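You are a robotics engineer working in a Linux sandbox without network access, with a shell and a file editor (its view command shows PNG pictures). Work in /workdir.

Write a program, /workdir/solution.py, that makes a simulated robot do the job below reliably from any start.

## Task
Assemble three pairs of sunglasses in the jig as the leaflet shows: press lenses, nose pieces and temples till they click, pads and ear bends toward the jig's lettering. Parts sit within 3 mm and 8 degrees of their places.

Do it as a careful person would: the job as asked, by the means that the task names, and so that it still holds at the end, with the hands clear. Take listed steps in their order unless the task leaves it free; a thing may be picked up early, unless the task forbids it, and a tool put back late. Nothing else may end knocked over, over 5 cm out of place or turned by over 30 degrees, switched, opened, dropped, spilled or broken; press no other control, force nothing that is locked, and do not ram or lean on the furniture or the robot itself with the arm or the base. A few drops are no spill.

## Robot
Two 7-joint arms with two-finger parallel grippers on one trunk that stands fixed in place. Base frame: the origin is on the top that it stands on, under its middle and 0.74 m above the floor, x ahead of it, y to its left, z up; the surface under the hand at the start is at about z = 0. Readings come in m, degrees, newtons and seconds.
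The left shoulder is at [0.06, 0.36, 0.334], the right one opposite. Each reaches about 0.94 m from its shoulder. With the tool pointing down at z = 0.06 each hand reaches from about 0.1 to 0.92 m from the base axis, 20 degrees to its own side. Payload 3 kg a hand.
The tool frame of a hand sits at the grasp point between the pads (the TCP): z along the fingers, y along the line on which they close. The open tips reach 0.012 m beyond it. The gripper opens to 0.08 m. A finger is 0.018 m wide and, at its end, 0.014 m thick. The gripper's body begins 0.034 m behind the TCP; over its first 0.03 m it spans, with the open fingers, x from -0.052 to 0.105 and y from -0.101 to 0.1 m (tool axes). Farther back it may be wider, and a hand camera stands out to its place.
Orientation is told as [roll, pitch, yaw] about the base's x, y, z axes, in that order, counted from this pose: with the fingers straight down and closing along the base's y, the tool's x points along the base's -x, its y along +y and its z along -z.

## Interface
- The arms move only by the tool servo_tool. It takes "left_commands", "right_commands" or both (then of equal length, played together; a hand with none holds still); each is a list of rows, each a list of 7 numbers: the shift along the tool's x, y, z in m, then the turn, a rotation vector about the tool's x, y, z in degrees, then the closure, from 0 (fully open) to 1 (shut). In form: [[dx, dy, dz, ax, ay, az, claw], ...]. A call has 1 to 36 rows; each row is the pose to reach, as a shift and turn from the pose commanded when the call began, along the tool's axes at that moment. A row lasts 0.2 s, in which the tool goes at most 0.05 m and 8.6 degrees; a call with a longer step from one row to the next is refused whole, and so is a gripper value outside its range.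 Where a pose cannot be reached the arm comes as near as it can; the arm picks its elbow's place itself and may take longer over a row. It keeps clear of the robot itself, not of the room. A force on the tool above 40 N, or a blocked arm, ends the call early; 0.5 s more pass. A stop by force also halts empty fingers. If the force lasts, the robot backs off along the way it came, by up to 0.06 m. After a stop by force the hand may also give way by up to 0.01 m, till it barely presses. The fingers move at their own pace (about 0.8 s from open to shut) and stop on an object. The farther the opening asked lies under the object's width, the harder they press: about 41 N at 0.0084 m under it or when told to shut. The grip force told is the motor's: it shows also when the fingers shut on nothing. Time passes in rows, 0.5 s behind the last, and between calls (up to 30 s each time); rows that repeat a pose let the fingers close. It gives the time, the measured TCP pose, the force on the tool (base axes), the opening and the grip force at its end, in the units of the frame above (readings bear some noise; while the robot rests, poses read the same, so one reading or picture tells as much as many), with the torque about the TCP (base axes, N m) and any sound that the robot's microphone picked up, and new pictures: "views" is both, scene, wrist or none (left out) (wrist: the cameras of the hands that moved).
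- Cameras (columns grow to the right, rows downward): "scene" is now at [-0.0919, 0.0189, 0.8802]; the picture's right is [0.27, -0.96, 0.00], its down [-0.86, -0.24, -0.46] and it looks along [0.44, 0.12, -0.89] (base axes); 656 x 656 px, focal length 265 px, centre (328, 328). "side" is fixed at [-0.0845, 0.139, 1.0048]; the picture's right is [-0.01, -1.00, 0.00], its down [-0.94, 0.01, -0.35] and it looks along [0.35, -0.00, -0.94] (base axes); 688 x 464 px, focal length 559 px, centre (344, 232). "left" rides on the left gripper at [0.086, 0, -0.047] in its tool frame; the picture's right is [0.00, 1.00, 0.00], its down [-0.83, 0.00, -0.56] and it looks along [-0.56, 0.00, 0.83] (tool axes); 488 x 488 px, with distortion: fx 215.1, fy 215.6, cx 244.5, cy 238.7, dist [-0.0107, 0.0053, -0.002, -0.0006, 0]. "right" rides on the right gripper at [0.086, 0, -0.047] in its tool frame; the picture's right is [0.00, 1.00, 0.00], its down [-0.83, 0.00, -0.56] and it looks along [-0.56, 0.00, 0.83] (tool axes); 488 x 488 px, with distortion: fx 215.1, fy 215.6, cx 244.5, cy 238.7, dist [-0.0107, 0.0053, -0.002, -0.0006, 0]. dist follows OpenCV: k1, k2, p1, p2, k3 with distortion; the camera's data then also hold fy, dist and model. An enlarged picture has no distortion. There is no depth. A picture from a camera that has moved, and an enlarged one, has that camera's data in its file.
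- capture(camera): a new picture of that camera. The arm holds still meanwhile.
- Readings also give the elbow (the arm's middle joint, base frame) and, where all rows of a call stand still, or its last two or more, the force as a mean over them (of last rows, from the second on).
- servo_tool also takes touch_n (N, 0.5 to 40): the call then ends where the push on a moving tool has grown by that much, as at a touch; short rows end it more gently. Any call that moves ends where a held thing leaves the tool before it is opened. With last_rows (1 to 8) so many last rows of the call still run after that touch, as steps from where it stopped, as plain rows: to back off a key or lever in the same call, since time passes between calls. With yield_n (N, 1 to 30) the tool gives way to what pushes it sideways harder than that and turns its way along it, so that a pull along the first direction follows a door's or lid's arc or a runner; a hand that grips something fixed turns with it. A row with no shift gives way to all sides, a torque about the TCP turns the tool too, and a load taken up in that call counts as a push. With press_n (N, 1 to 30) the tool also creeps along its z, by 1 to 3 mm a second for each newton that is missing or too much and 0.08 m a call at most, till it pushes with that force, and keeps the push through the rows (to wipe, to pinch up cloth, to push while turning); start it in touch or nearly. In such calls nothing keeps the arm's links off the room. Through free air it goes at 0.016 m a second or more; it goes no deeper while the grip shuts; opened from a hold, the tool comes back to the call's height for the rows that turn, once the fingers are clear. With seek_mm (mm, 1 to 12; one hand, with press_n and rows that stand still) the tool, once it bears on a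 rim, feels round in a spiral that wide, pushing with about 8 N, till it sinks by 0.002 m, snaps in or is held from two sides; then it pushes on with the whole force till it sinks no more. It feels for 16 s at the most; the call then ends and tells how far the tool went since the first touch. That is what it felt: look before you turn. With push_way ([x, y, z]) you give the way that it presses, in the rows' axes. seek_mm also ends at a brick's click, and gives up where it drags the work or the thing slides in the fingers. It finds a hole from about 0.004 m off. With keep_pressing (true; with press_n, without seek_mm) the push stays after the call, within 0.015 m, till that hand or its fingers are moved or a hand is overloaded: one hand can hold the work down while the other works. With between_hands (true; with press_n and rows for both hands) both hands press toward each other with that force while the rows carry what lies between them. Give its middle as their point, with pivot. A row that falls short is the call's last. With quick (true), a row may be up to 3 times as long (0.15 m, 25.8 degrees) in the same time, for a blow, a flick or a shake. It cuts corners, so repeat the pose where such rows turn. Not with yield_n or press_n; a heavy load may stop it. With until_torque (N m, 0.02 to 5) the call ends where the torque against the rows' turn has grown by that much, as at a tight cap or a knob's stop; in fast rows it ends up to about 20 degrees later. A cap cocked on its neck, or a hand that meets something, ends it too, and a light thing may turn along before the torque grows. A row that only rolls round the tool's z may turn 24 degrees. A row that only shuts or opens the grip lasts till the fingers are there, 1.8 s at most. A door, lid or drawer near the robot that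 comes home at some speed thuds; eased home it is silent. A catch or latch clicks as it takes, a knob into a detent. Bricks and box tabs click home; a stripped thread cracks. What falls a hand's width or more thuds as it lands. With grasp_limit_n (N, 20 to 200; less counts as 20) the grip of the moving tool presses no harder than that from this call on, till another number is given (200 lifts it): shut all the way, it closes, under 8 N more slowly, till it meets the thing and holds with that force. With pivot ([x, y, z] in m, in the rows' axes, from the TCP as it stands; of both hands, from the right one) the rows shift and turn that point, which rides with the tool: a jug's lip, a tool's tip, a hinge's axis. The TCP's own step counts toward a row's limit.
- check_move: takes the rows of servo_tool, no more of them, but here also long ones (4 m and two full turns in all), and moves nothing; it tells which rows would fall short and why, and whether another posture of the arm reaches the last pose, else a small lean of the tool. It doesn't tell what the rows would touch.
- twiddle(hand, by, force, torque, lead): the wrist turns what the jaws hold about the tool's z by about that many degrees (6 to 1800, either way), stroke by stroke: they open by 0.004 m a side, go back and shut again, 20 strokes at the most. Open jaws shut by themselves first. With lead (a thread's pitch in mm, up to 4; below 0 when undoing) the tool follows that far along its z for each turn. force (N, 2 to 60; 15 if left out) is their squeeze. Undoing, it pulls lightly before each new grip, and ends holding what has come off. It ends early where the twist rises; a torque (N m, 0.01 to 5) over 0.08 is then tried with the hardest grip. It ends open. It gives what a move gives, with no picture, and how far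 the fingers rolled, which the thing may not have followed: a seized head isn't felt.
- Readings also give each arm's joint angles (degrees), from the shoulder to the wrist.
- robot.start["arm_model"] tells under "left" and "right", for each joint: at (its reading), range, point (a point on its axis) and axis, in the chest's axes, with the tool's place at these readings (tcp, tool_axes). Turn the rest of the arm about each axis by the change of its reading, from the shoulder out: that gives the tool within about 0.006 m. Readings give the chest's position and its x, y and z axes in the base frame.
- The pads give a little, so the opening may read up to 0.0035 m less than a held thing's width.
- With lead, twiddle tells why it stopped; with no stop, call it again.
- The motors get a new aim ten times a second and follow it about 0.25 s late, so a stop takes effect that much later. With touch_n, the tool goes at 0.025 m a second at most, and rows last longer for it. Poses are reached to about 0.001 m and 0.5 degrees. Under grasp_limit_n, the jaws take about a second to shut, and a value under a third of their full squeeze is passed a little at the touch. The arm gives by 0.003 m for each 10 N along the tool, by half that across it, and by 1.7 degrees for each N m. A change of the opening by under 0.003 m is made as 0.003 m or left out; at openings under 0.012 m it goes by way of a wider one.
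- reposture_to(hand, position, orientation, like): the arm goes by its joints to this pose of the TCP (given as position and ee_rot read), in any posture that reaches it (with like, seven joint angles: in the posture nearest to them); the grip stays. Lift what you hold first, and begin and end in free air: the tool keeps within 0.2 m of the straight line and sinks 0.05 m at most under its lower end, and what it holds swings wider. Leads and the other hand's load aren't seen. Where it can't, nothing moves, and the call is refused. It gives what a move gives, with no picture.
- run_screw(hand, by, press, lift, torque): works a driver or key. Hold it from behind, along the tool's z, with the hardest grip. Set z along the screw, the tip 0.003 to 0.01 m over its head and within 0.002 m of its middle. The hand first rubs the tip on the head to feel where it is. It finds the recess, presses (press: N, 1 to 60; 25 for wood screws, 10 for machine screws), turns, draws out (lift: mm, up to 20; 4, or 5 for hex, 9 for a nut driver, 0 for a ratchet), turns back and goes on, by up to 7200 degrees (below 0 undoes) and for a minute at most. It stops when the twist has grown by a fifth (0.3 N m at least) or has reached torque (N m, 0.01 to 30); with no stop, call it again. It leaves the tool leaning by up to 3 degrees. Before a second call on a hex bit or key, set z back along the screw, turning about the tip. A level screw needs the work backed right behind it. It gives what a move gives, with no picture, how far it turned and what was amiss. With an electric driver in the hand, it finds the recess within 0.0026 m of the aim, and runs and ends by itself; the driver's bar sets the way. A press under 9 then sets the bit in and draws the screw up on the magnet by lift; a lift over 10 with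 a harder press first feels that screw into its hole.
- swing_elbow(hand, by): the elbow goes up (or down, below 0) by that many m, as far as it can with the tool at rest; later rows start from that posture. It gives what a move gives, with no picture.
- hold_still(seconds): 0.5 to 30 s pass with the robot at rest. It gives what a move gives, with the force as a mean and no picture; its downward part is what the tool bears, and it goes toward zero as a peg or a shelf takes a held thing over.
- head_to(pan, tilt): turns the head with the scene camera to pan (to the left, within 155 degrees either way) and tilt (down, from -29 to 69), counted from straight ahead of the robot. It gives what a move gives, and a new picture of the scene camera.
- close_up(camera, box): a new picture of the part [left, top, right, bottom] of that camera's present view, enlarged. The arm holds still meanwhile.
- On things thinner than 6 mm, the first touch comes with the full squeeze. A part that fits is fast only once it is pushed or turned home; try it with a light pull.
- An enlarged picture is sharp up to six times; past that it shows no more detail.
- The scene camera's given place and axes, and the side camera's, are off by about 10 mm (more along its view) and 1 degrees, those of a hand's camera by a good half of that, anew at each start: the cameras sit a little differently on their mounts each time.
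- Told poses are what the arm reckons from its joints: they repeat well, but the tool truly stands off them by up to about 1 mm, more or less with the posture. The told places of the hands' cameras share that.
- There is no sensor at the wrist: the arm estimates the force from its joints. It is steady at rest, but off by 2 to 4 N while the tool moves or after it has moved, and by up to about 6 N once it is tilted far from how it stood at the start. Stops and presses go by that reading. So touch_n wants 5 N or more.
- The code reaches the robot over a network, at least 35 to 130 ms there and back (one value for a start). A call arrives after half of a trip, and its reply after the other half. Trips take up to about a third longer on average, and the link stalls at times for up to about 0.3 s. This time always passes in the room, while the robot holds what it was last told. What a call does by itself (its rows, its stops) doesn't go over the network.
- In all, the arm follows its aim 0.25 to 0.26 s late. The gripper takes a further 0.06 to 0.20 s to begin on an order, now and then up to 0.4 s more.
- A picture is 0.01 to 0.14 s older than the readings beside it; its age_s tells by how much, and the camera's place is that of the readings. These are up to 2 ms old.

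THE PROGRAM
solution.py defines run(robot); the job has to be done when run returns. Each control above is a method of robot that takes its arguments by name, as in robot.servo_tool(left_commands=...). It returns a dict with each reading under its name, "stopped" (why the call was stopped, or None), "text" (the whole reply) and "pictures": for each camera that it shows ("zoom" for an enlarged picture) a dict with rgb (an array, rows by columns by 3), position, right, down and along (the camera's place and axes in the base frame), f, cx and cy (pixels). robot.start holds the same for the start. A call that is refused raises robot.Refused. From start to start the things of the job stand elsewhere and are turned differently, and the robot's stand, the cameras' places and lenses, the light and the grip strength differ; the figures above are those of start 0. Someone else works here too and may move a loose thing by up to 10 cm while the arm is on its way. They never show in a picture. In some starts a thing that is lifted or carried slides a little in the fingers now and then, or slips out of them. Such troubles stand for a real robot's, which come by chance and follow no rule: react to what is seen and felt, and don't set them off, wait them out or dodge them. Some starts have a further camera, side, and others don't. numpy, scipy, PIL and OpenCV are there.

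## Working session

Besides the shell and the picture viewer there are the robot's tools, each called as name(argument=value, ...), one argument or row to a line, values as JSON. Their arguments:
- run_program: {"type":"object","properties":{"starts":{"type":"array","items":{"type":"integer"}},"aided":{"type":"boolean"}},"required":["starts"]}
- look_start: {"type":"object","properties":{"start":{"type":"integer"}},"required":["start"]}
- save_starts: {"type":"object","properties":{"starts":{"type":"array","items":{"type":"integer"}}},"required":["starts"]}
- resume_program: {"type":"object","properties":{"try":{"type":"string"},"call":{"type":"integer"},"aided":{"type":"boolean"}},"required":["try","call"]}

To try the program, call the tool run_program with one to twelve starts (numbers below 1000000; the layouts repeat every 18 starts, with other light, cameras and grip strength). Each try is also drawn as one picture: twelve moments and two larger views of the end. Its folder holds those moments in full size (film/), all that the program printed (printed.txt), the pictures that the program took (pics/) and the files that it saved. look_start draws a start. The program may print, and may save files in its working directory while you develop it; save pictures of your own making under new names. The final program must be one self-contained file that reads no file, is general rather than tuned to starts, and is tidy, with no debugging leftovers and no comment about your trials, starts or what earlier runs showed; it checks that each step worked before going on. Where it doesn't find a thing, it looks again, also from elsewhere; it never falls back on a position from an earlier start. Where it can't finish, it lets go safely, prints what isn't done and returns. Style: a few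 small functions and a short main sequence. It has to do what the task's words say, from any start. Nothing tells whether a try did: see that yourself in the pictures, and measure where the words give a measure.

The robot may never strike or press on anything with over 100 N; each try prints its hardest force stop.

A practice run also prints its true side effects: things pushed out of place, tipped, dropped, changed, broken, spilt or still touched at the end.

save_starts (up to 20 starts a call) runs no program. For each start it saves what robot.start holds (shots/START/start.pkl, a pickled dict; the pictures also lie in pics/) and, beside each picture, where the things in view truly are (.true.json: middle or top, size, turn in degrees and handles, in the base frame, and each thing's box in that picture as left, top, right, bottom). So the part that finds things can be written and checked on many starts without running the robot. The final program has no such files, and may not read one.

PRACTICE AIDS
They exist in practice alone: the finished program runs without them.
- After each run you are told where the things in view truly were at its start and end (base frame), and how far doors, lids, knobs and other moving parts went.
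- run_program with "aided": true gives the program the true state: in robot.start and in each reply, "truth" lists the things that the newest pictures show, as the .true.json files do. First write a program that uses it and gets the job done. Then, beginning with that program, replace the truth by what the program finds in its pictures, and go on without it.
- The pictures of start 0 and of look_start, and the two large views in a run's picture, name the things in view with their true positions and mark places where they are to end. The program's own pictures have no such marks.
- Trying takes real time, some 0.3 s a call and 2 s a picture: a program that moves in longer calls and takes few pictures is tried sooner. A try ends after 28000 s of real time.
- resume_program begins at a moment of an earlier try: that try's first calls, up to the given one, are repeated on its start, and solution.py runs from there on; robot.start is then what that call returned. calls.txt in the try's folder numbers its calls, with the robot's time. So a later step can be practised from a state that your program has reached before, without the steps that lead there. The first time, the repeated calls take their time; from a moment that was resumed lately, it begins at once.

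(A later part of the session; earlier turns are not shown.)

```bash
cd /workdir && cat src/70_cell.py
```

```text
# ---------------------------------------------------------------- looking about

POLE = Shape(solid(lathe(-20, 0, [(75, 0), (75, 900)]))).cloud(15)
SPOTS = [(x, y, 14) for y in range(-375, 376, 150) for x in (-200, -50, 100)]
SPOTS += [(250, y, 14) for y in (375, 225, -225, -375)] + [(x, 510, 14) for x in (-200, -50, 100, 250)]
SPOTS += [(-330, y, 14) for y in range(-375, 511, 150)]


class Cell:
    """The two arms, and what is known of the things before them. One arm works while the other is parked."""

    def __init__(self, robot):
        self.arms = [Arm(robot, name) for name in ('left', 'right')]
        self.arm, self.jig, self.leaflet, self.heights = None, None, None, None
        self.fixtures, self.parts = np.zeros((0, 3)), []

    def room(self, arm, passed=None):
        """The room that an arm has, once the other one has made way if it can."""
        clouds, other = [part.cloud() for part in self.parts if part not in (passed, arm.held)], self.other(arm)
        body = other.body(other.parked if other is self.arm and other.held in (None, passed) else other.joints)
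        return Room(arm, np.vstack([self.fixtures, POLE, *clouds, self.overhangs(), arm.foot, body]))

    def other(self, arm):
        return self.arms[arm is self.arms[0]]

    def seated_fronts(self):
        return [part for part in self.parts if part.seat and part.kind in FRONT.values()]

    def overhangs(self):
        """Points just outside the lower edges of the seated fronts, which tip at a touch where they overhang their nests."""
        edges = [apply(front.pose, front.kind.cloud * (1.07, 1, 1)) for front in self.seated_fronts()]
        return np.vstack([np.zeros((0, 3)), *[points[points[:, 2] < 14] for points in edges]])

    def tucks(self, part):
        """Tells whether a part may reach under a seated front."""
        points = part.cloud()
        return points[:, 2].min() < 12 and (KDTree(self.overhangs()).query(points[points[:, 2] < 15.5])[0] < 4).any()

    def blockers(self, passed=None):
        """The tall things that may hide something, as (shape, pose) pairs."""
        temples = [(part.kind.shape, part.pose) for part in self.parts
                   if part.stands() and part not in (passed, self.arm.held)]
        return [(LEAFLET, self.jig @ self.leaflet), (HOLDERS, self.jig), *temples]

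    def park(self, arm):
        travel(Stop(arm, arm.parking, arm.parking, arm.parked), self.room(arm))

    def go(self, stop):
        if self.arm and stop.arm is not self.arm:
            self.park(self.arm)
        self.arm = stop.arm
        travel(stop, self.room(stop.arm))

    def switch_cost(self, arm):
        return 0 if arm is self.arm else 1.5

    def viewpoint(self, point, radius, distance, slant=0, heading=None, unlike=(), arms=None, turning=150):
        """A stop from which a camera sees a ball: at about a slant and a heading, and unlike some pictures."""
        options, room = [], cache(self.room)
        for arm, yaw, pitch, aside in product(arms or self.arms, yaws(45), (-15, 0, 17, 34), (0, -17, -34)):
            attitude = yaw @ turn('y', pitch) @ DOWN
            camera = attitude @ arm.camera @ arm.mount
            sight = (camera @ turn('x', -aside))[:3, 2]
            pose = frame(point - distance * sight - place(camera)) @ attitude
            if abs(aside) + np.degrees(np.arctan(radius / distance)) < 47:
                cost = sum(8 * np.exp(-(angle(sight, point - place(other.camera)) / 25) ** 2) for other in unlike)
                cost += abs(angle(-sight, UP) - slant) / 20 + norm(twist(inv(arm.pose) @ pose)[3:]) / turning
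                cost += 0 if heading is None else angle(sight * (1, 1, 0), heading) / 30 - 4 * sight[2]
                options.append((cost + reach_estimate(arm, pose) + self.switch_cost(arm), (arm, pose)))

        def price(arm, pose):
            return room(arm).around_hand(pose[None], 30)[0] > 25 and room(arm).posture(pose, pose, arm.joints)

        if offer := cheapest(options, price):
            return offer[1]
        if distance < 450:
            return self.viewpoint(point, radius, 1.25 * distance, slant, heading, unlike, arms, turning)
        raise Mishap('no camera can be brought to a place')

    def look(self, point, radius, distance, passed=None, **wishes):
        """Brings a camera to a ball and takes a picture of it. A view that cannot be reached gives way to another."""
        try:
            self.go(self.viewpoint(point, radius, distance, **wishes))
        except Mishap:
            self.go(self.viewpoint(point, radius, distance, **wishes))
        return self.arm.snap(point, radius, self.blockers(passed))

    def glance(self, point, radius, line):
        """A picture of a ball along a level line, taken by the idle arm while the working one stays."""
        arm = self.other(self.arm)
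        heading = line * np.sign(line[:2] @ (point[:2] - arm.base))
        try:
            travel(self.viewpoint(point, radius, 340, 50, heading, arms=[arm]), self.room(arm))
            return arm.snap(point, radius, [*self.blockers(), self.arm.outline()])
        finally:
            self.park(arm)

    def set_jig(self, pose):
        self.jig, self.heights = pose, relief([(STATION, pose)])
        cloud = np.vstack([STATION.cloud(3), HOLDERS.cloud(3), SURROUNDINGS.cloud(15), apply(self.leaflet, LEAFLET.cloud(6))])
        self.fixtures = apply(pose, cloud[cloud[:, 2] > 1])

    def find_station(self):
        """Finds the jig with its trays, and the leaflet behind it, in views from high up."""
        pictures, found = [], []
        for y in (100, -100, 300, -300):
            point = np.array([430, y, 10])
            self.go(self.viewpoint(point, 500, 550))
            pictures.append(self.arm.snap())
            for pose in matches(STATION, (0, 9), yaws(4), pictures[-1], point, 350, 4)[:3]:
                pose = fit(STATION, pose, pictures[-1:], (6, 6, 6, 1, 1, 2, 6), 2)
                found.append((support(STATION, pose, pictures[-1], 2), pose))
            mark, pose = max(found, key=first)
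            if mark > .45 and y < 0:
                break
        if mark < .3:
            raise Mishap('the jig was not found')
        sheets = [fit(SHEET, pose @ shift(x, y), pictures, (8, 15, .1, .1, .1, 3, 0), 2, np.eye(4))
                  for x, y in product((145, 170), range(-140, 141, 35))]
        sheet = max(sheets, key=lambda sheet: sum(support(SHEET, sheet, picture, 2) for picture in pictures))
        self.leaflet = level(inv(pose) @ sheet, 0)
        self.set_jig(level(pose, 0))
        self.parts = [Part(TEMPLE['cream'], self.jig @ slot, 0) for slot in RACK]

    def calibrate(self, arm):
        """Finds how a hand's camera truly sits, from views of the jig and of the fingers."""
        pictures, views, greys = [], [], []
        while len(views) < 6 and len(pictures) < 9:
            pictures.append(self.look(place(self.jig), 175, 290, slant=30, unlike=pictures, arms=[arm]))
            pose = fit(JIG, self.jig, pictures[-1:], (8, 8, 8, 1, 1, 1, 4), .8)
            pose = polish(JIG, pose, pictures[-1:], (10, 10, 10, 3, 3, 3, 0), .55)
            if support(JIG, pose, pictures[-1], .55) > .5:
                views.append((pictures[-1].camera, pose))
                greys.append(np.median(skin_colours(NESTS, pose, pictures[-1]), 0))
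        if len(views) < 4:
            raise Mishap(f'the {arm.name} camera does not show the jig')
        mount, _ = solve_mount(self.jig, views, [])
        arm.jaws(30)
        picture, fingers = arm.snap(place(arm.pose), 30), Shape(*finger_solids(30))
        picture.camera, picture.blockers = inv(arm.pose) @ picture.camera, []
        pose = fit(fingers, picture.camera @ inv(picture.camera @ mount), [picture], (1, 1, 1, 1, 1, 1, 0), .2)
        pose = polish(fingers, pose, [picture], (5, 5, 5, 2, 2, 2, 0), .15)
        arm.mount, jig = solve_mount(self.jig, views, [(picture.camera, pose)])
        arm.grey = np.median(greys, 0)
        arm.jaws(80)
        self.set_jig(jig)

    def read_rack(self):
        """Tells which temples stand in the rack."""
        middle, pictures = apply(self.jig, HOLDERS.middle + (0, 10, 60))[0], []
        for _ in range(2):
            pictures.append(self.look(middle, 150, 320, slant=45, unlike=pictures))
            pictures[-1].blockers = pictures[-1].blockers[:3]
        self.parts = [part for part in self.parts if part.seat or not part.stands()]
        for slot in RACK:
            pose = fit(TEMPLE['cream'].shape, self.jig @ slot, pictures, (.4, .4, .3, .7, .7, .7, 0), .6, np.eye(4))
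            part = max((Part(kind, pose, merit(kind, pose, pictures)) for kind in TEMPLE.values()), key=lambda part: part.merit)
            if part.merit > part.kind.sure / 2:
                self.parts.append(part)

    def is_known(self, found, passed=None, within=10):
        return any(part.kind is found.kind and part is not passed and norm(part.middle() - found.middle()) < within
                   for part in self.parts)

    def buries(self, part):
        """Tells whether a part would stick in the jig, a tray or the leaflet."""
        x, y, z = apply(inv(self.jig @ self.leaflet), part.cloud()).T
        return np.quantile(self.heights(part.cloud()), .1) < -4.5 or np.mean((abs(y) < 215) & (x > .58 * z)) > .3

    def views(self, part):
        """Pictures of a lying part from two sides."""
        radius, pictures = part.kind.shape.radius, []
        for turning in (150, 40):
            pictures.append(self.look(part.middle(), radius + 22, radius + 170, part, slant=15, unlike=pictures, turning=turning))
        return pictures

    def inspect(self, part):
        """Measures a lying part. Tells whether it was there."""
        kind, middle, pictures = part.kind, part.middle(), self.views(part)
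        if kind in LENS.values() and norm(middle - place(self.jig)) < 150:
            pictures += [silhouette(picture, kind.tint) for picture in pictures]
        found = sightings(kind, pictures, middle, 20, 1, [part.pose])
        found = [new for new in found if new.merit > kind.sure and not self.is_known(new, part) and not self.buries(new)]
        if found:
            gap = self.heights(found[0].cloud()).min()
            part.pose, part.merit = shift(z=-max(gap, -1.5) * (gap < 2.5)) @ found[0].pose, found[0].merit
        return bool(found)

    def missing(self):
        known = [part.kind for part in self.parts if not part.is_doubtful()]
        return [kind for kind in KINDS if known.count(kind) < kind.count]

    def scan(self, spot):
        """Looks for the missing parts round a spot, and more closely at those that are unclear or tilted."""
        picture = self.look(spot, 165, 380)
        for kind in self.missing():
            doubted = []
            for part in sightings(kind, [picture], spot, 80, kind.count):
                fresh = all(norm(part.middle() - middle) > 15 for middle in doubted) and not self.is_known(part)
                if fresh and part.merit > .6 * kind.sure and kind in self.missing():
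                    doubted.append(part.middle())
                    plain = part.merit > 1.4 * kind.sure and abs(part.pose[2, 2]) > .95 and not self.buries(part)
                    if plain and not self.is_known(part, within=40) or self.inspect(part):
                        self.parts.append(part)

    def search(self, near=None, stray=45):
        """Looks over the table, from near a point on, until all parts are known."""
        if set(self.missing()) & set(TEMPLE.values()):
            self.read_rack()
        spots = apply(self.jig @ shift(*rng.uniform(-stray, stray, 2)), SPOTS)
        for spot in spots if near is None else spots[np.argsort(norm(spots - near, axis=1))]:
            if self.missing() and spot[0] > 0:
                with suppress(Mishap):
                    self.scan(spot)

    def prepare(self):
        for arm in self.arms:
            arm.rise(450)
        for arm in self.arms:
            self.park(arm)
        self.find_station()
        for arm in sorted(self.arms, key=self.switch_cost):
            self.calibrate(arm)
        self.search(stray=0)
        for part in self.parts:
            part.may_have_tumbled = False
```

```bash
cd /workdir && sed -n 1,290p src/80_job.py
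```

```text
# ---------------------------------------------------------------- taking and placing

Pick = namedtuple('Pick', 'twin grip stop')
Way = namedtuple('Way', 'grip goal stop')
ABOVE, BACK, ALOFT = shift(z=5), shift(z=-60), shift(420, 0, 480)


def approach_with(room, pose, kind, grip, joints_before):
    return room.approach(pose, hand_boxes(grip.width, grip.opening), joints_before, kind.box, pose @ inv(grip.pose))


def spares_palm(kind, grip):
    return clearance(ALOFT @ [grip.pose], hand_boxes(0, 0)[:5], apply(ALOFT, kind.cloud))[0] > 0


def can_pass(grip, second):
    """Tells whether a second hand can come to a gripped part, and the first one leave it, without their touching."""
    pose, steps = inv(grip.pose) @ second.pose, np.linspace(np.eye(4), BACK, 5)
    return all(clearance(ALOFT @ poses, hand_boxes(second.width, second.opening),
                         apply(ALOFT, hand_cloud(round(grip.width), round(grip.opening), step)), 7).min() > 6
               for poses, step in ((pose[None], 15), (pose @ steps, 5), (inv(steps) @ pose, 5)))


class Move:
    """Plans how to bring a part to one of some poses, with one of some leans. A rough move may let it turn."""

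    def __init__(self, cell, part, goals, leans, costs=0, rough=False):
        self.cell, self.part, self.kind, self.goals, self.leans, self.rough = cell, part, part.kind, goals, leans, rough
        self.costs = costs + norm(twist(leans), axis=1)[:, None] / 8
        self.room, self.seconds = cache(lambda arm: cell.room(arm, part)), cache(self.second_grips)

    def ends(self, arm, grip):
        """The goals tipped by each lean of the hand, as low as before, and rough costs of them."""
        tipped = self.goals @ (grip.pose @ self.leans @ inv(grip.pose))[:, None]
        tipped[..., 2, 3] += lowest(self.goals, self.kind.hull) - lowest(tipped, self.kind.hull)
        costs = self.costs + reach_estimate(arm, tipped @ grip.pose) + (np.inf if grip.rough > self.rough else 0)
        return costs.ravel(), tipped.reshape(-1, 4, 4)

    def way(self, arm, grip, joints_before):
        """The cheapest (cost, Way) on which an arm sets the part down."""
        def price(goal):
            offer = approach_with(self.room(arm), above @ goal @ grip.pose, self.kind, grip, joints_before)
            return offer and (offer[0], Way(grip, goal, offer[1]))

        above = shift(z=2 * (self.part is arm.held)) @ ABOVE
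        costs, goals = self.ends(arm, grip)
        return cheapest([(costs[k], [goals[k]]) for k in np.argsort(costs)[:40]], price, 2)

    def may_pass(self):
        return self.part.pose[2, 2] < .5 and self.kind is not NOSE and not self.rough

    def second_grips(self, arm):
        """The (cost, Way) pairs that an arm has if the part is passed to it, the cheapest first."""
        offers = [self.way(arm, grip, arm.parked) for grip in self.kind.grips if spares_palm(self.kind, grip)]
        return sorted([(6 + cost + way.grip.cost, way) for cost, way in filter(None, offers)], key=first)

    def onward(self, arm, grip, joints_before):
        """The cheapest (cost, Way) from a grip. A part that is not upright may go by the other hand."""
        offer = self.way(arm, grip, joints_before)
        if not offer and self.may_pass():
            offer = next((offer for offer in self.seconds(self.cell.other(arm)) if can_pass(grip, offer[1].grip)), None)
        return offer

    def pick(self):
        """The best way to take the part for this move, or None. One that is tucked under a front is rather slid out."""
        def hope(arm, grip):
            passes = self.seconds(self.cell.other(arm))[:1] if self.may_pass() else []
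            return min([self.ends(arm, grip)[0].min(), *map(first, passes)])

        def price(arm, twin, grip):
            start = approach_with(self.room(arm), part.pose @ twin @ grip.pose, kind, grip, arm.joints)
            end = start and spares_palm(kind, grip) and self.onward(arm, grip, start[1].joints)
            return end and (start[0] + end[0] - hope(arm, grip), Pick(twin, grip, start[1]))

        part, kind = self.part, self.kind
        if self.cell.tucks(part) and part.tries % 4:
            return None
        rough = part.rough_grips() if self.rough or self.may_pass() else []
        choices = product(self.cell.arms, [*product(kind.twins, kind.grips), *product([np.eye(4)], rough)])
        options = [(grip.cost + self.cell.switch_cost(arm) + reach_estimate(arm, part.pose @ twin @ grip.pose), (arm, twin, grip))
                   for arm, (twin, grip) in choices]
        best = cheapest([(cost + hope(arm, grip), (arm, twin, grip)) for cost, (arm, twin, grip) in options if cost < np.inf],
                        price, 6)


def spot(cell, arm, part, spread, blockers):
    """The pose of a part as it is seen from just before it, or None. In the hand's shadow its edges have to do."""
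    kind, grain = part.kind, max(part.kind.grain, .35)
    picture = arm.snap(part.middle(), kind.shape.radius + 15, [*cell.blockers(part), *blockers])
    pose = fit(kind.shape, part.pose, [picture], spread, grain)
    mark = max(merit(kind, pose, [picture]), support(kind.shape, pose, picture, grain) / 3.5)
    return pose if mark > kind.sure / 2 and norm(apply(pose, kind.shape.middle) - part.middle()) < 3.5 * spread[0] else None


def close_on(arm, part, grip, goal):
    """Shuts the fingers on a part, near the tool pose of a grip. Tells whether they hold it."""
    arm.jaws(0, grasp_limit_n=part.kind.force)
    if -max(2.5, grip.width / (3 if grip.rough else 4.5)) < arm.width - grip.width < 2.5:
        x, _, z = place(inv(goal) @ arm.pose)
        arm.held, arm.grip = part, grip._replace(pose=grip.pose @ shift(x, 0, z), width=arm.width)
        part.was_held = True
    return bool(arm.held)


def take(cell, part, pick):
    """Grips a part and lifts it. A lens lies lower if it is upside down."""
    arm, grip = pick.stop.arm, pick.grip
    cell.go(pick.stop)
    arm.jaws(grip.opening)
    if (pose := spot(cell, arm, part, (1, 1, .5, .5, .5, 1.5, 0), [])) is None:
        raise Gone(part, 'is no longer where it was')
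    goal, deeper = pose @ pick.twin @ grip.pose, 1.2 * part.may_be_flipped()
    if arm.lower(shift(z=-deeper) @ goal) > part.kind.slack + deeper or not close_on(arm, part, grip, goal):
        arm.failures.append(goal)
        arm.release(grip.opening)
    arm.rise(pick.stop.hover[2, 3])
    if not arm.held:
        raise Mishap(f'the fingers missed a {part.kind.name}')


def let_go(arm, stop):
    """Opens the fingers and rises. A part that clings to a pad is taken down again and peeled off."""
    low, cloud = arm.pose, arm.held.cloud() if arm.held else None
    for _ in range(4):
        arm.release(arm.grip.opening)
        arm.rise(stop.hover[2, 3])
        if cloud is None or clearance(arm.pose[None], hand_boxes(0, 0), cloud)[0] < 1:
            return
        arm.jaws(0)
        if arm.width < 1.5:
            return
        arm.lower(low)
        arm.release(arm.width + 6)
        arm.play(low @ shift(z=2) @ turns('z', (8, 15, 8, 0, -8, -15, -8, 0)))


def seeming_shift(shape, pose, picture):
    """How far off a thing seems in a picture, as a motion in the base frame. It is nothing where it is unclear."""
    grain = .55 if shape is JIG else .3
    seen = fit(shape, pose, [picture], (1.2, 1.2, .5, .15, .15, .3, 0), grain)
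    return seen @ inv(pose) if support(shape, seen, picture, grain) > .3 else np.eye(4)


def measure_hold(arm, others=()):
    """Finds how the held part lies in the fingers. With pictures from the side, a long slide down is also looked for."""
    part, kind = arm.held, arm.held.kind
    pictures = [arm.snap(part.middle(), kind.shape.radius + 8), *others]
    guesses = [(part.pose, (1, .5, .5, .4, 1.5, 1, 0))]
    guesses += [(shift(z=-slide) @ part.pose, (3, .5, 3, 1.5, 8, 2, 0)) for slide in range(0, 41 if others else 1, 8)]
    poses = [fit(kind.shape, pose, pictures, spread, kind.grain / 1.5, inv(pose) @ arm.pose) for pose, spread in guesses]
    unmoved, *marks = [merit(kind, pose, pictures) for pose in poses]
    part.pose = poses[np.argmax([1.15 * unmoved + .03, *marks])]
    arm.grip = arm.grip._replace(pose=inv(part.pose) @ arm.pose)


def line_up(cell, goal):
    """Measures the held part, and the jig or a lens's front, from above a goal. Returns the goal as found.

    A temple is also seen from the side."""
    arm, part, others = cell.arm, cell.arm.held, []
    fronts = [(front.kind.shape, front.pose) for front in cell.seated_fronts()
              if part.kind in LENS.values() and norm(place(front.pose - goal)) < 40]
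    picture = arm.snap(place(goal), 115, [*cell.blockers(), (part.kind.shape, part.pose)])
    error = seeming_shift(*[*fronts, (JIG, cell.jig)][0], picture)
    if part.stands():
        with suppress(Mishap):
            others.append(cell.glance(place(part.pose), 115, arm.pose[:3, 1]))
            others[0].camera = error @ inv(seeming_shift(JIG, cell.jig, others[0])) @ others[0].camera
    if not arm.grip.rough:
        measure_hold(arm, others)
    return error @ goal


def check_side(cell):
    """Holds a lens edge-on before the parked hand's camera, where its bow tells which way up it is."""
    arm, other, lens = cell.arm, cell.other(cell.arm), cell.arm.held
    shown = frame(place(other.pose @ other.camera)) @ turn('yz', 29, -45 * np.sign(other.base[1])) @ shift(400)
    poses = [pose for pose in shown @ yaws(90) @ arm.grip.pose if abs(pose[:3, 1] @ shown[:3, 0]) < .5]
    offer = cheapest([(reach_estimate(arm, pose), (pose, pose, arm.joints)) for pose in poses], cell.room(arm).posture)
    if not offer:
        raise Mishap(f'a {lens.kind.name} cannot be shown to the camera')
    cell.go(offer[1])
    bows = []
    for tilt in turns('y', range(-9, 10, 3)):
        arm.glide(shown @ tilt @ inv(shown) @ offer[1].pose)
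        picture = other.snap(lens.middle(), 40, [arm.outline()])
        pose = fit(lens.kind.shape, lens.pose, [picture], (1.5, 1.5, 1.5, 2, 2, 1, 0), .25)
        bows.append(bow(picture, frame(place(pose), shown[:3, :3]), .75 * arm.width / 2))
    lens.may_have_tumbled = False
    arm.grip = arm.grip._replace(pose=lens.kind.flips[int(min(bows)[1] < 0)] @ arm.grip.pose)
    lens.pose = arm.pose @ inv(arm.grip.pose)


def meeting(cell, second):
    """Stops high above the table at which the idle hand comes to a second grip on the held part."""
    arms, grips = (cell.arm, cell.other(cell.arm)), np.array([cell.arm.grip.pose, second.pose])
    rooms = [cell.room(arm, cell.arm.held) for arm in arms]
    across = Rotation.align_vectors([(0, -arms[0].base[1], 0)], [grips[0, :3, 2] - grips[1, :3, 2]])[0].as_matrix()
    grips = frame(axes=across) @ shift(*-place(grips).mean(0)) @ grips

    def price(poses):
        offers = [room.posture(pose, pose @ BACK, room.arm.joints) for room, pose in zip(rooms, poses)]
        return all(offers) and (sum(map(first, offers)), [stop for _, stop in offers])

    options = [ALOFT @ roll @ grips for roll in turns('y', range(0, 360, 20))]
    if offer := cheapest([(2 * poses[:, 2, 2].sum(), [poses]) for poses in options], price, 18):
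        return offer[1]
    raise Mishap('the hands cannot meet')


def hand_over(cell, second):
    """Passes the held part to the other hand."""
    part, (giving, taking) = cell.arm.held, meeting(cell, second)
    giver, taker = giving.arm, taking.arm
    cell.go(giving)
    giver.glide(giving.pose)
    measure_hold(giver)
    try:
        taker.jaws(second.opening)
        travel(taking, cell.room(taker))
        pose = spot(cell, taker, part, (2, 2, 2, 1, 1, 1, 0), [giver.outline()])
        if pose is None or np.abs(twist(inv(taking.pose) @ pose @ second.pose)).max() > 10:
            raise Mishap(f'a {part.kind.name} has turned in the fingers')
        if taker.glide(pose @ second.pose, 3, touch_n=8)['stopped'] or not close_on(taker, part, second, pose @ second.pose):
            raise Mishap(f'a {part.kind.name} could not be passed on')
        cell.arm, giver.held = taker, None
    finally:
        idle = cell.other(cell.arm)
        idle.release(giver.grip.opening if idle is giver else second.opening)
        idle.glide(idle.aim @ BACK, 4)
        cell.park(idle)


def set_on(cell, way, gap):
    """Lowers the held part until it touches within a gap above its goal. Returns the stop that served."""
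    arm, kind, (_, goal, stop) = cell.arm, cell.arm.held.kind, way
    cell.go(stop)
    for _ in range(3):
        pose = line_up(cell, goal) @ arm.grip.pose
        if np.abs(twist(inv(stop.pose) @ ABOVE @ pose)).max() > 8:
            if not (offer := approach_with(cell.room(arm), ABOVE @ pose, kind, arm.grip, arm.joints)):
                break
            cell.go(stop := offer[1])
            continue
        try:
            if arm.lower(shift(z=-2) @ pose) < gap + 2 or arm.snapped:
                return stop
        except Gone as gone:
            if gone.part.pose[2, 3] - goal[2, 3] < gap and not gone.part.stands():
                return stop
            raise
        arm.rise(stop.hover[2, 3])
    arm.failures.append(stop.pose)
    raise Mishap(f'a {kind.name} does not go down')


def deliver(move, gap):
    """Brings the held part to a goal of a move, in this hand or the other. Returns the stop at which it touches."""
    cell = move.cell
    offer = move.onward(cell.arm, cell.arm.grip, cell.arm.joints)
    if not offer:
        raise Mishap(f'a {move.kind.name} cannot be set down as it is held')
    if offer[1].stop.arm is not cell.arm:
        hand_over(cell, offer[1].grip)
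    cell.arm.snapped = False
    return set_on(cell, offer[1], gap)


def ground_plan(cell, part, height):
    """The places of all that reaches above a height round a part, to be searched."""
    points = np.vstack([cell.room(arm, part).points for arm in cell.arms])
    return KDTree(points[(points[:, 2] > height) & (points[:, 2] < 200), :2])


def site_costs(cell, part, middles):
    """How awkward some places would be for a part: far off, hard to reach, hemmed in or no change. Chance varies retries."""
    costs = (1, .5) @ np.sort([reach_estimate(arm, frame(middles) @ DOWN) for arm in cell.arms], 0)
    for height, wanted, weight in ((0, 60, 1.5), (10, 55, 4), (40, 150, 6)):
        costs += weight * np.maximum(0, 1 - ground_plan(cell, part, height).query(middles[:, :2])[0] / wanted)
    distances = norm(middles - part.middle(), axis=1)
    return costs + distances / 500 + 3 * (distances < 80) + rng.random(len(costs)) * max(0, part.tries - 1)


def move_aside(cell, part):
    """A move to a free place on the table, as upright as can be and leaning no more than lets the part fall into place."""
    kind, low, chosen = part.kind, ground_plan(cell, part, 0), []
    leans = np.array([0, *np.outer((10, 20, 30, 40, 55), (-1, 1)).flat])
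    spots = cell.jig @ [shift(x, y) @ yaw for x, y, yaw in product(range(-245, 240, 40), range(-380, 500, 40), yaws(45))]
    for rest in kind.rests:
```

```bash
cd /workdir && sed -n 291,560p src/80_job.py
```

```text
        lying = rest @ shift(*-kind.shape.middle)
        x, y, z = apply(lying, kind.cloud).T
        steadiness = max(0, np.degrees(np.arctan(min(np.ptp(x), np.ptp(y)) / 2 / (z.mean() - z.min()))) - 5)
        goals = spots @ shift(z=-z.min()) @ lying
        goals = goals[low.query(apply(goals, kind.cloud[::15])[..., :2], distance_upper_bound=30)[0].min(1) > 28]
        costs = site_costs(cell, part, apply(goals, kind.shape.middle)[:, 0]) + angle(rest[:3, 2], UP) / 6
        chosen += [(goals[k], np.where(abs(leans) > steadiness, np.inf, costs[k])) for k in np.argsort(costs)[:48]]
    goals, costs = map(np.array, zip(*chosen))
    return Move(cell, part, goals, turns('y', leans), costs.T, True)


def set_aside(cell, part):
    """Moves a part to a free place from where it is easy to take."""
    move = move_aside(cell, part)
    if not (pick := move.pick()):
        return nudge(cell, part)
    take(cell, part, pick)
    let_go(cell.arm, deliver(move, 8))


def fingertips(cell, point, tilts):
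    """Yields (cost, arm, pose) for the ways to bring shut fingertips down on a point."""
    leaning = np.array([turn('y', tilt) @ DOWN @ shift(5.5 * np.sign(tilt), 0, -12) for tilt in tilts])
    poses = frame(point, level(cell.arm.aim @ DOWN, 0)[:3, :3]) @ np.vstack(np.array(yaws(30))[:, None] @ leaning)
    for arm in cell.arms:
        costs = angle(-poses[:, :3, 2], UP) / 8 + norm(twist(inv(arm.pose) @ poses)[:, 3:], axis=1) / 100
        costs += cell.switch_cost(arm) + reach_estimate(arm, poses)
        yield from ((cost, arm, pose) for cost, pose in zip(costs, poses) if cost < np.inf)


def press_home(cell, part, spot):
    """Presses on a part with the shut fingertips, above a spot. Tells whether it clicked."""
    room = cache(lambda arm: cell.room(arm, part))
    ways = fingertips(cell, spot + UP * part.kind.cloud[:, 2].max(), range(-30, 31, 15))
    offer = cheapest([(cost, (arm, ABOVE @ pose)) for cost, arm, pose in ways],
                     lambda arm, pose: room(arm).approach(pose, hand_boxes(0, 0), arm.joints))
    if not offer:
        raise Mishap(f'a {part.kind.name} cannot be pressed where it lies')
    stop, arm = offer[1], offer[1].arm
    arm.jaws(0)
    cell.go(stop)
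    arm.snapped = False
    if arm.lower(shift(z=-7) @ stop.pose) > 5.7 or not arm.press():
        arm.failures.append(stop.pose)
    arm.rise(stop.hover[2, 3])
    return arm.snapped


def strokes(cell, part):
    """Yields (cost, start, way, dip) for fingertips that shove a part where nothing holds it back, or drag it by its top."""
    cloud, others = part.cloud(), [(other.kind.shape, other.pose) for other in cell.parts if other is not part]
    heights, low = relief([(STATION, cell.jig), *cell.blockers(part), *others]), cloud[:, 2].min()
    ways = np.vstack([oval(0, 0, 0, length, length, count=18) for length in (20, 40, 65)])
    for way, cost in zip(ways, site_costs(cell, part, part.middle() + ways) + 4 * (norm(ways, axis=1) < 30)):
        gaps = heights(cloud + np.linspace(0, way, 25)[:, None]).min(1)
        if gaps[0] - gaps.min() > max(1, part.tries / 2 - 1):
            continue
        for height in np.linspace(low + 1, cloud[:, 2].max() - 2.5, 4):
            rear = min(cloud[cloud[:, 2] > height + 1.5], key=way.dot)
            aside = abs(np.cross(unit(way), rear - part.middle())[2])
            start = np.r_[rear[:2], height] - 17 * unit(way) + rng.uniform(-7, 7) * np.cross(UP, unit(way))
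            yield cost + aside / 10 + (height - low) / 15, start, way + 5 * unit(way), 0
        top = min(cloud, key=lambda point: norm(point - part.middle()) / 4 - point[2])
        yield cost + 6, np.r_[top[:2], cloud[norm(cloud - top, axis=1) < 20, 2].max() + 1], way, 4


def nudge(cell, part):
    """Shoves or drags a part that cannot be gripped where it lies."""
    room, hand = cache(cell.room), hand_boxes(0, 0)
    others = room(cell.arm, part).points
    others = others[norm(others - part.middle(), axis=1) < 300]

    def price(arm, pose, way, dip):
        poses = frame(np.linspace(0, way, 8)) @ shift(z=-dip / 2) @ pose
        if clearance(poses, hand[5:], others, 1).min() > .5 and clearance(poses, hand[:5], others, 1).min() > .5:
            offer = room(arm).approach(pose, hand, arm.joints)
            return offer and room(arm, part).approach(poses[-1], hand, arm.joints) and (offer[0], (offer[1], way, dip))

    offer = cheapest([(cost + more, (arm, pose, *stroke)) for cost, start, *stroke in strokes(cell, part)
                      for more, arm, pose in fingertips(cell, start, range(-45, 46, 15))], price)
    if not offer:
        raise Mishap(f'a {part.kind.name} cannot be moved from where it lies')
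    (arm, pose, hover, _), way, dip = offer[1]
    arm.jaws(0)
    cell.go(offer[1][0])
    arm.failures.append(pose)
    if arm.lower(shift(z=-dip) @ pose) < 2 + dip:
        arm.glide(frame(way) @ shift(z=-dip / 4) @ arm.aim, 3, touch_n=10)
        part.pose = frame(.85 * place(arm.pose - pose) * (1, 1, 0)) @ part.pose
    arm.rise(hover[2, 3])


# ---------------------------------------------------------------- the job

def seat_pose(cell, seat):
    return cell.jig @ shift(*seat.place)


def loose(cell, kind=None):
    return [part for part in cell.parts if kind in (part.kind, None) and not part.seat]


def in_the_way(cell, part, goal, margin=5):
    """The loose parts that lie on a part, or within a margin of where it is to go. A front would wall small ones in."""
    here, there = KDTree(part.cloud()[:, :2]), KDTree(apply(goal, part.kind.cloud)[:, :2])

    def hinders(other):
        points = other.cloud()
        gaps, nearest = here.query(points[:, :2])
        covers = (gaps < 1.5).any() and np.median((points[:, 2] - part.cloud()[nearest, 2])[gaps < 1.5]) > 0
        walled = part.kind in FRONT.values() and other.kind not in FRONT.values()
        return there.query(points[:, :2])[0].min() < margin + 15 * walled or covers and not part.stands()

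    return [other for other in loose(cell) if other is not part and not other.stands() and hinders(other)]


def misfit(part, goal):
    """How far any point of a part is from where it would be at a pose."""
    return min(norm(apply(part.pose @ twin, part.kind.cloud) - apply(goal, part.kind.cloud), axis=1).max()
               for twin in part.kind.twins)


def lies_at(part, goal):
    """Tells whether a part lies on its seat. Nothing but its placing sets which way a nose piece points."""
    return misfit(part, goal) < 3.5 and (part.kind is not NOSE or abs(twist(inv(goal) @ part.pose)[5]) < 4.5)


def measure(cell, part):
    if not part.stands() and not cell.inspect(part):
        raise Gone(part, 'is no longer where it was')


def make_fast(cell, part, seat):
    """Checks a front in its nest, or presses another part until it clicks. One that will not may be upside down."""
    goal = seat_pose(cell, seat)
    if not (part.kind in LENS.values() and press_home(cell, part, place(goal))):
        measure(cell, part)
        if not lies_at(part, goal):
            raise Mishap(f'a {part.kind.name} does not lie on its seat')
        if part.kind not in FRONT.values() and not any(press_home(cell, part, place(goal)) for _ in range(2)):
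            part.pose = part.pose @ NOSE.flips[part.kind is NOSE]
            raise Mishap(f'a {part.kind.name} did not click')
    part.pose, part.seat = goal, seat


def insert(cell, part, seat, move, pick):
    """Carries a part to its seat and makes it fast."""
    take(cell, part, pick)
    if part.may_be_flipped():
        check_side(cell)
    stop, arm = deliver(move, part.kind.gap), cell.arm
    if part.stands() and not arm.press():
        arm.rise(stop.hover[2, 3])
        raise Mishap(f'a {part.kind.name} did not click')
    let_go(arm, stop)
    if arm.snapped and part.kind not in FRONT.values():
        part.pose, part.seat = seat_pose(cell, seat), seat
    else:
        make_fast(cell, part, seat)


def work_on(cell, seat):
    """Fills a seat, or does what has to be done before it can be filled."""
    if all(part.is_doubtful() for part in loose(cell, seat.kind)):
        cell.search()
    if not loose(cell, seat.kind):
        raise Mishap(f'a {seat.kind.name} was not found')
    goal = seat_pose(cell, seat)
    part = min(loose(cell, seat.kind),
               key=lambda part: (misfit(part, goal) > 10, part.tries // 2, len(in_the_way(cell, part, goal))))
    part.tries += 1
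    hindrances = in_the_way(cell, part, goal)
    if not hindrances:
        measure(cell, part)
        if lies_at(part, goal) and part.tries % 2:
            return make_fast(cell, part, seat)
        move = Move(cell, part, goal[None], turns('x', part.kind.leans))
        if pick := move.pick():
            return insert(cell, part, seat, move, pick)
        hindrances = (in_the_way(cell, part, part.pose, 15), in_the_way(cell, part, goal, 30), [])[part.tries % 3]
    if hindrances:
        part = min(hindrances, key=lambda other: other.tries)
        part.tries += 1
        measure(cell, part)
    set_aside(cell, part)


def free_hand(cell, at_once):
    """Lays the held part in a free place, or as a last resort straight down."""
    arm = cell.arm
    if at_once:
        stop = Stop(arm, arm.pose, arm.pose, arm.joints)
        arm.lower(shift(z=-arm.held.cloud()[:, 2].min()) @ arm.pose)
    else:
        stop = deliver(move_aside(cell, arm.held), 8)
    let_go(arm, stop)


def recover(cell, mishap):
    """Frees the hand after a mishap, and looks for a part that has gone."""
    for attempt in range(8):
        try:
            cell.arm.rise(cell.arm.pose[2, 3] + 20)
            if cell.arm.held:
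                free_hand(cell, attempt > 2)
            break
        except Mishap as further:
            mishap = further
    if isinstance(mishap, Gone):
        cell.parts.remove(mishap.part)
        with suppress(Mishap):
            cell.search(mishap.part.middle())


def check_fronts(cell):
    """A front whose edges do not show in its nest counts as loose again."""
    for front in cell.seated_fronts():
        kind, pictures = front.kind, cell.views(front)
        pose = fit(kind.shape, front.pose, pictures, (1, 1, 1, .5, .5, .5, 0), kind.grain)
        if max(support(kind.shape, pose, picture, kind.grain) for picture in pictures) < .25:
            front.seat = None


def open_steps(cell):
    """The seats that are still to be filled, by the leaflet's steps."""
    filled = [part.seat for part in cell.parts]
    return list(filter(None, ([seat for seat in seats if seat not in filled] for seats in STEPS)))


def assemble(cell):
    """Fills the seats step by step, in each step those first that nothing is in the way of."""
    tries = Counter()

    def trouble(seat):
        goal = seat_pose(cell, seat)
        return tries[seat] // 3 + min([len(in_the_way(cell, part, goal)) for part in loose(cell, seat.kind)], default=9)

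    while open_steps(cell):
        seat = min(open_steps(cell)[0], key=trouble)
        tries[seat] += 1 if loose(cell, seat.kind) else 10
        if tries[seat] > 42:
            raise Mishap(f'gave up on a {seat.kind.name}')
        try:
            work_on(cell, seat) if tries[seat] % 6 else check_fronts(cell)
        except Mishap as mishap:
            print(f'Trying again: {mishap}.')
            recover(cell, mishap)


def run(robot):
    cell = Cell(robot)
    try:
        cell.prepare()
        assemble(cell)
        check_fronts(cell)
    except Mishap as mishap:
        print(f'Stopped: {mishap}.')
    undone = [f'{seat.kind.name} of the {seat.colour} pair' for seats in open_steps(cell) for seat in seats]
    print('Not done: ' + ', '.join(undone) if undone else 'All three pairs are assembled.')
    with suppress(Mishap):
        cell.park(cell.arm)
```

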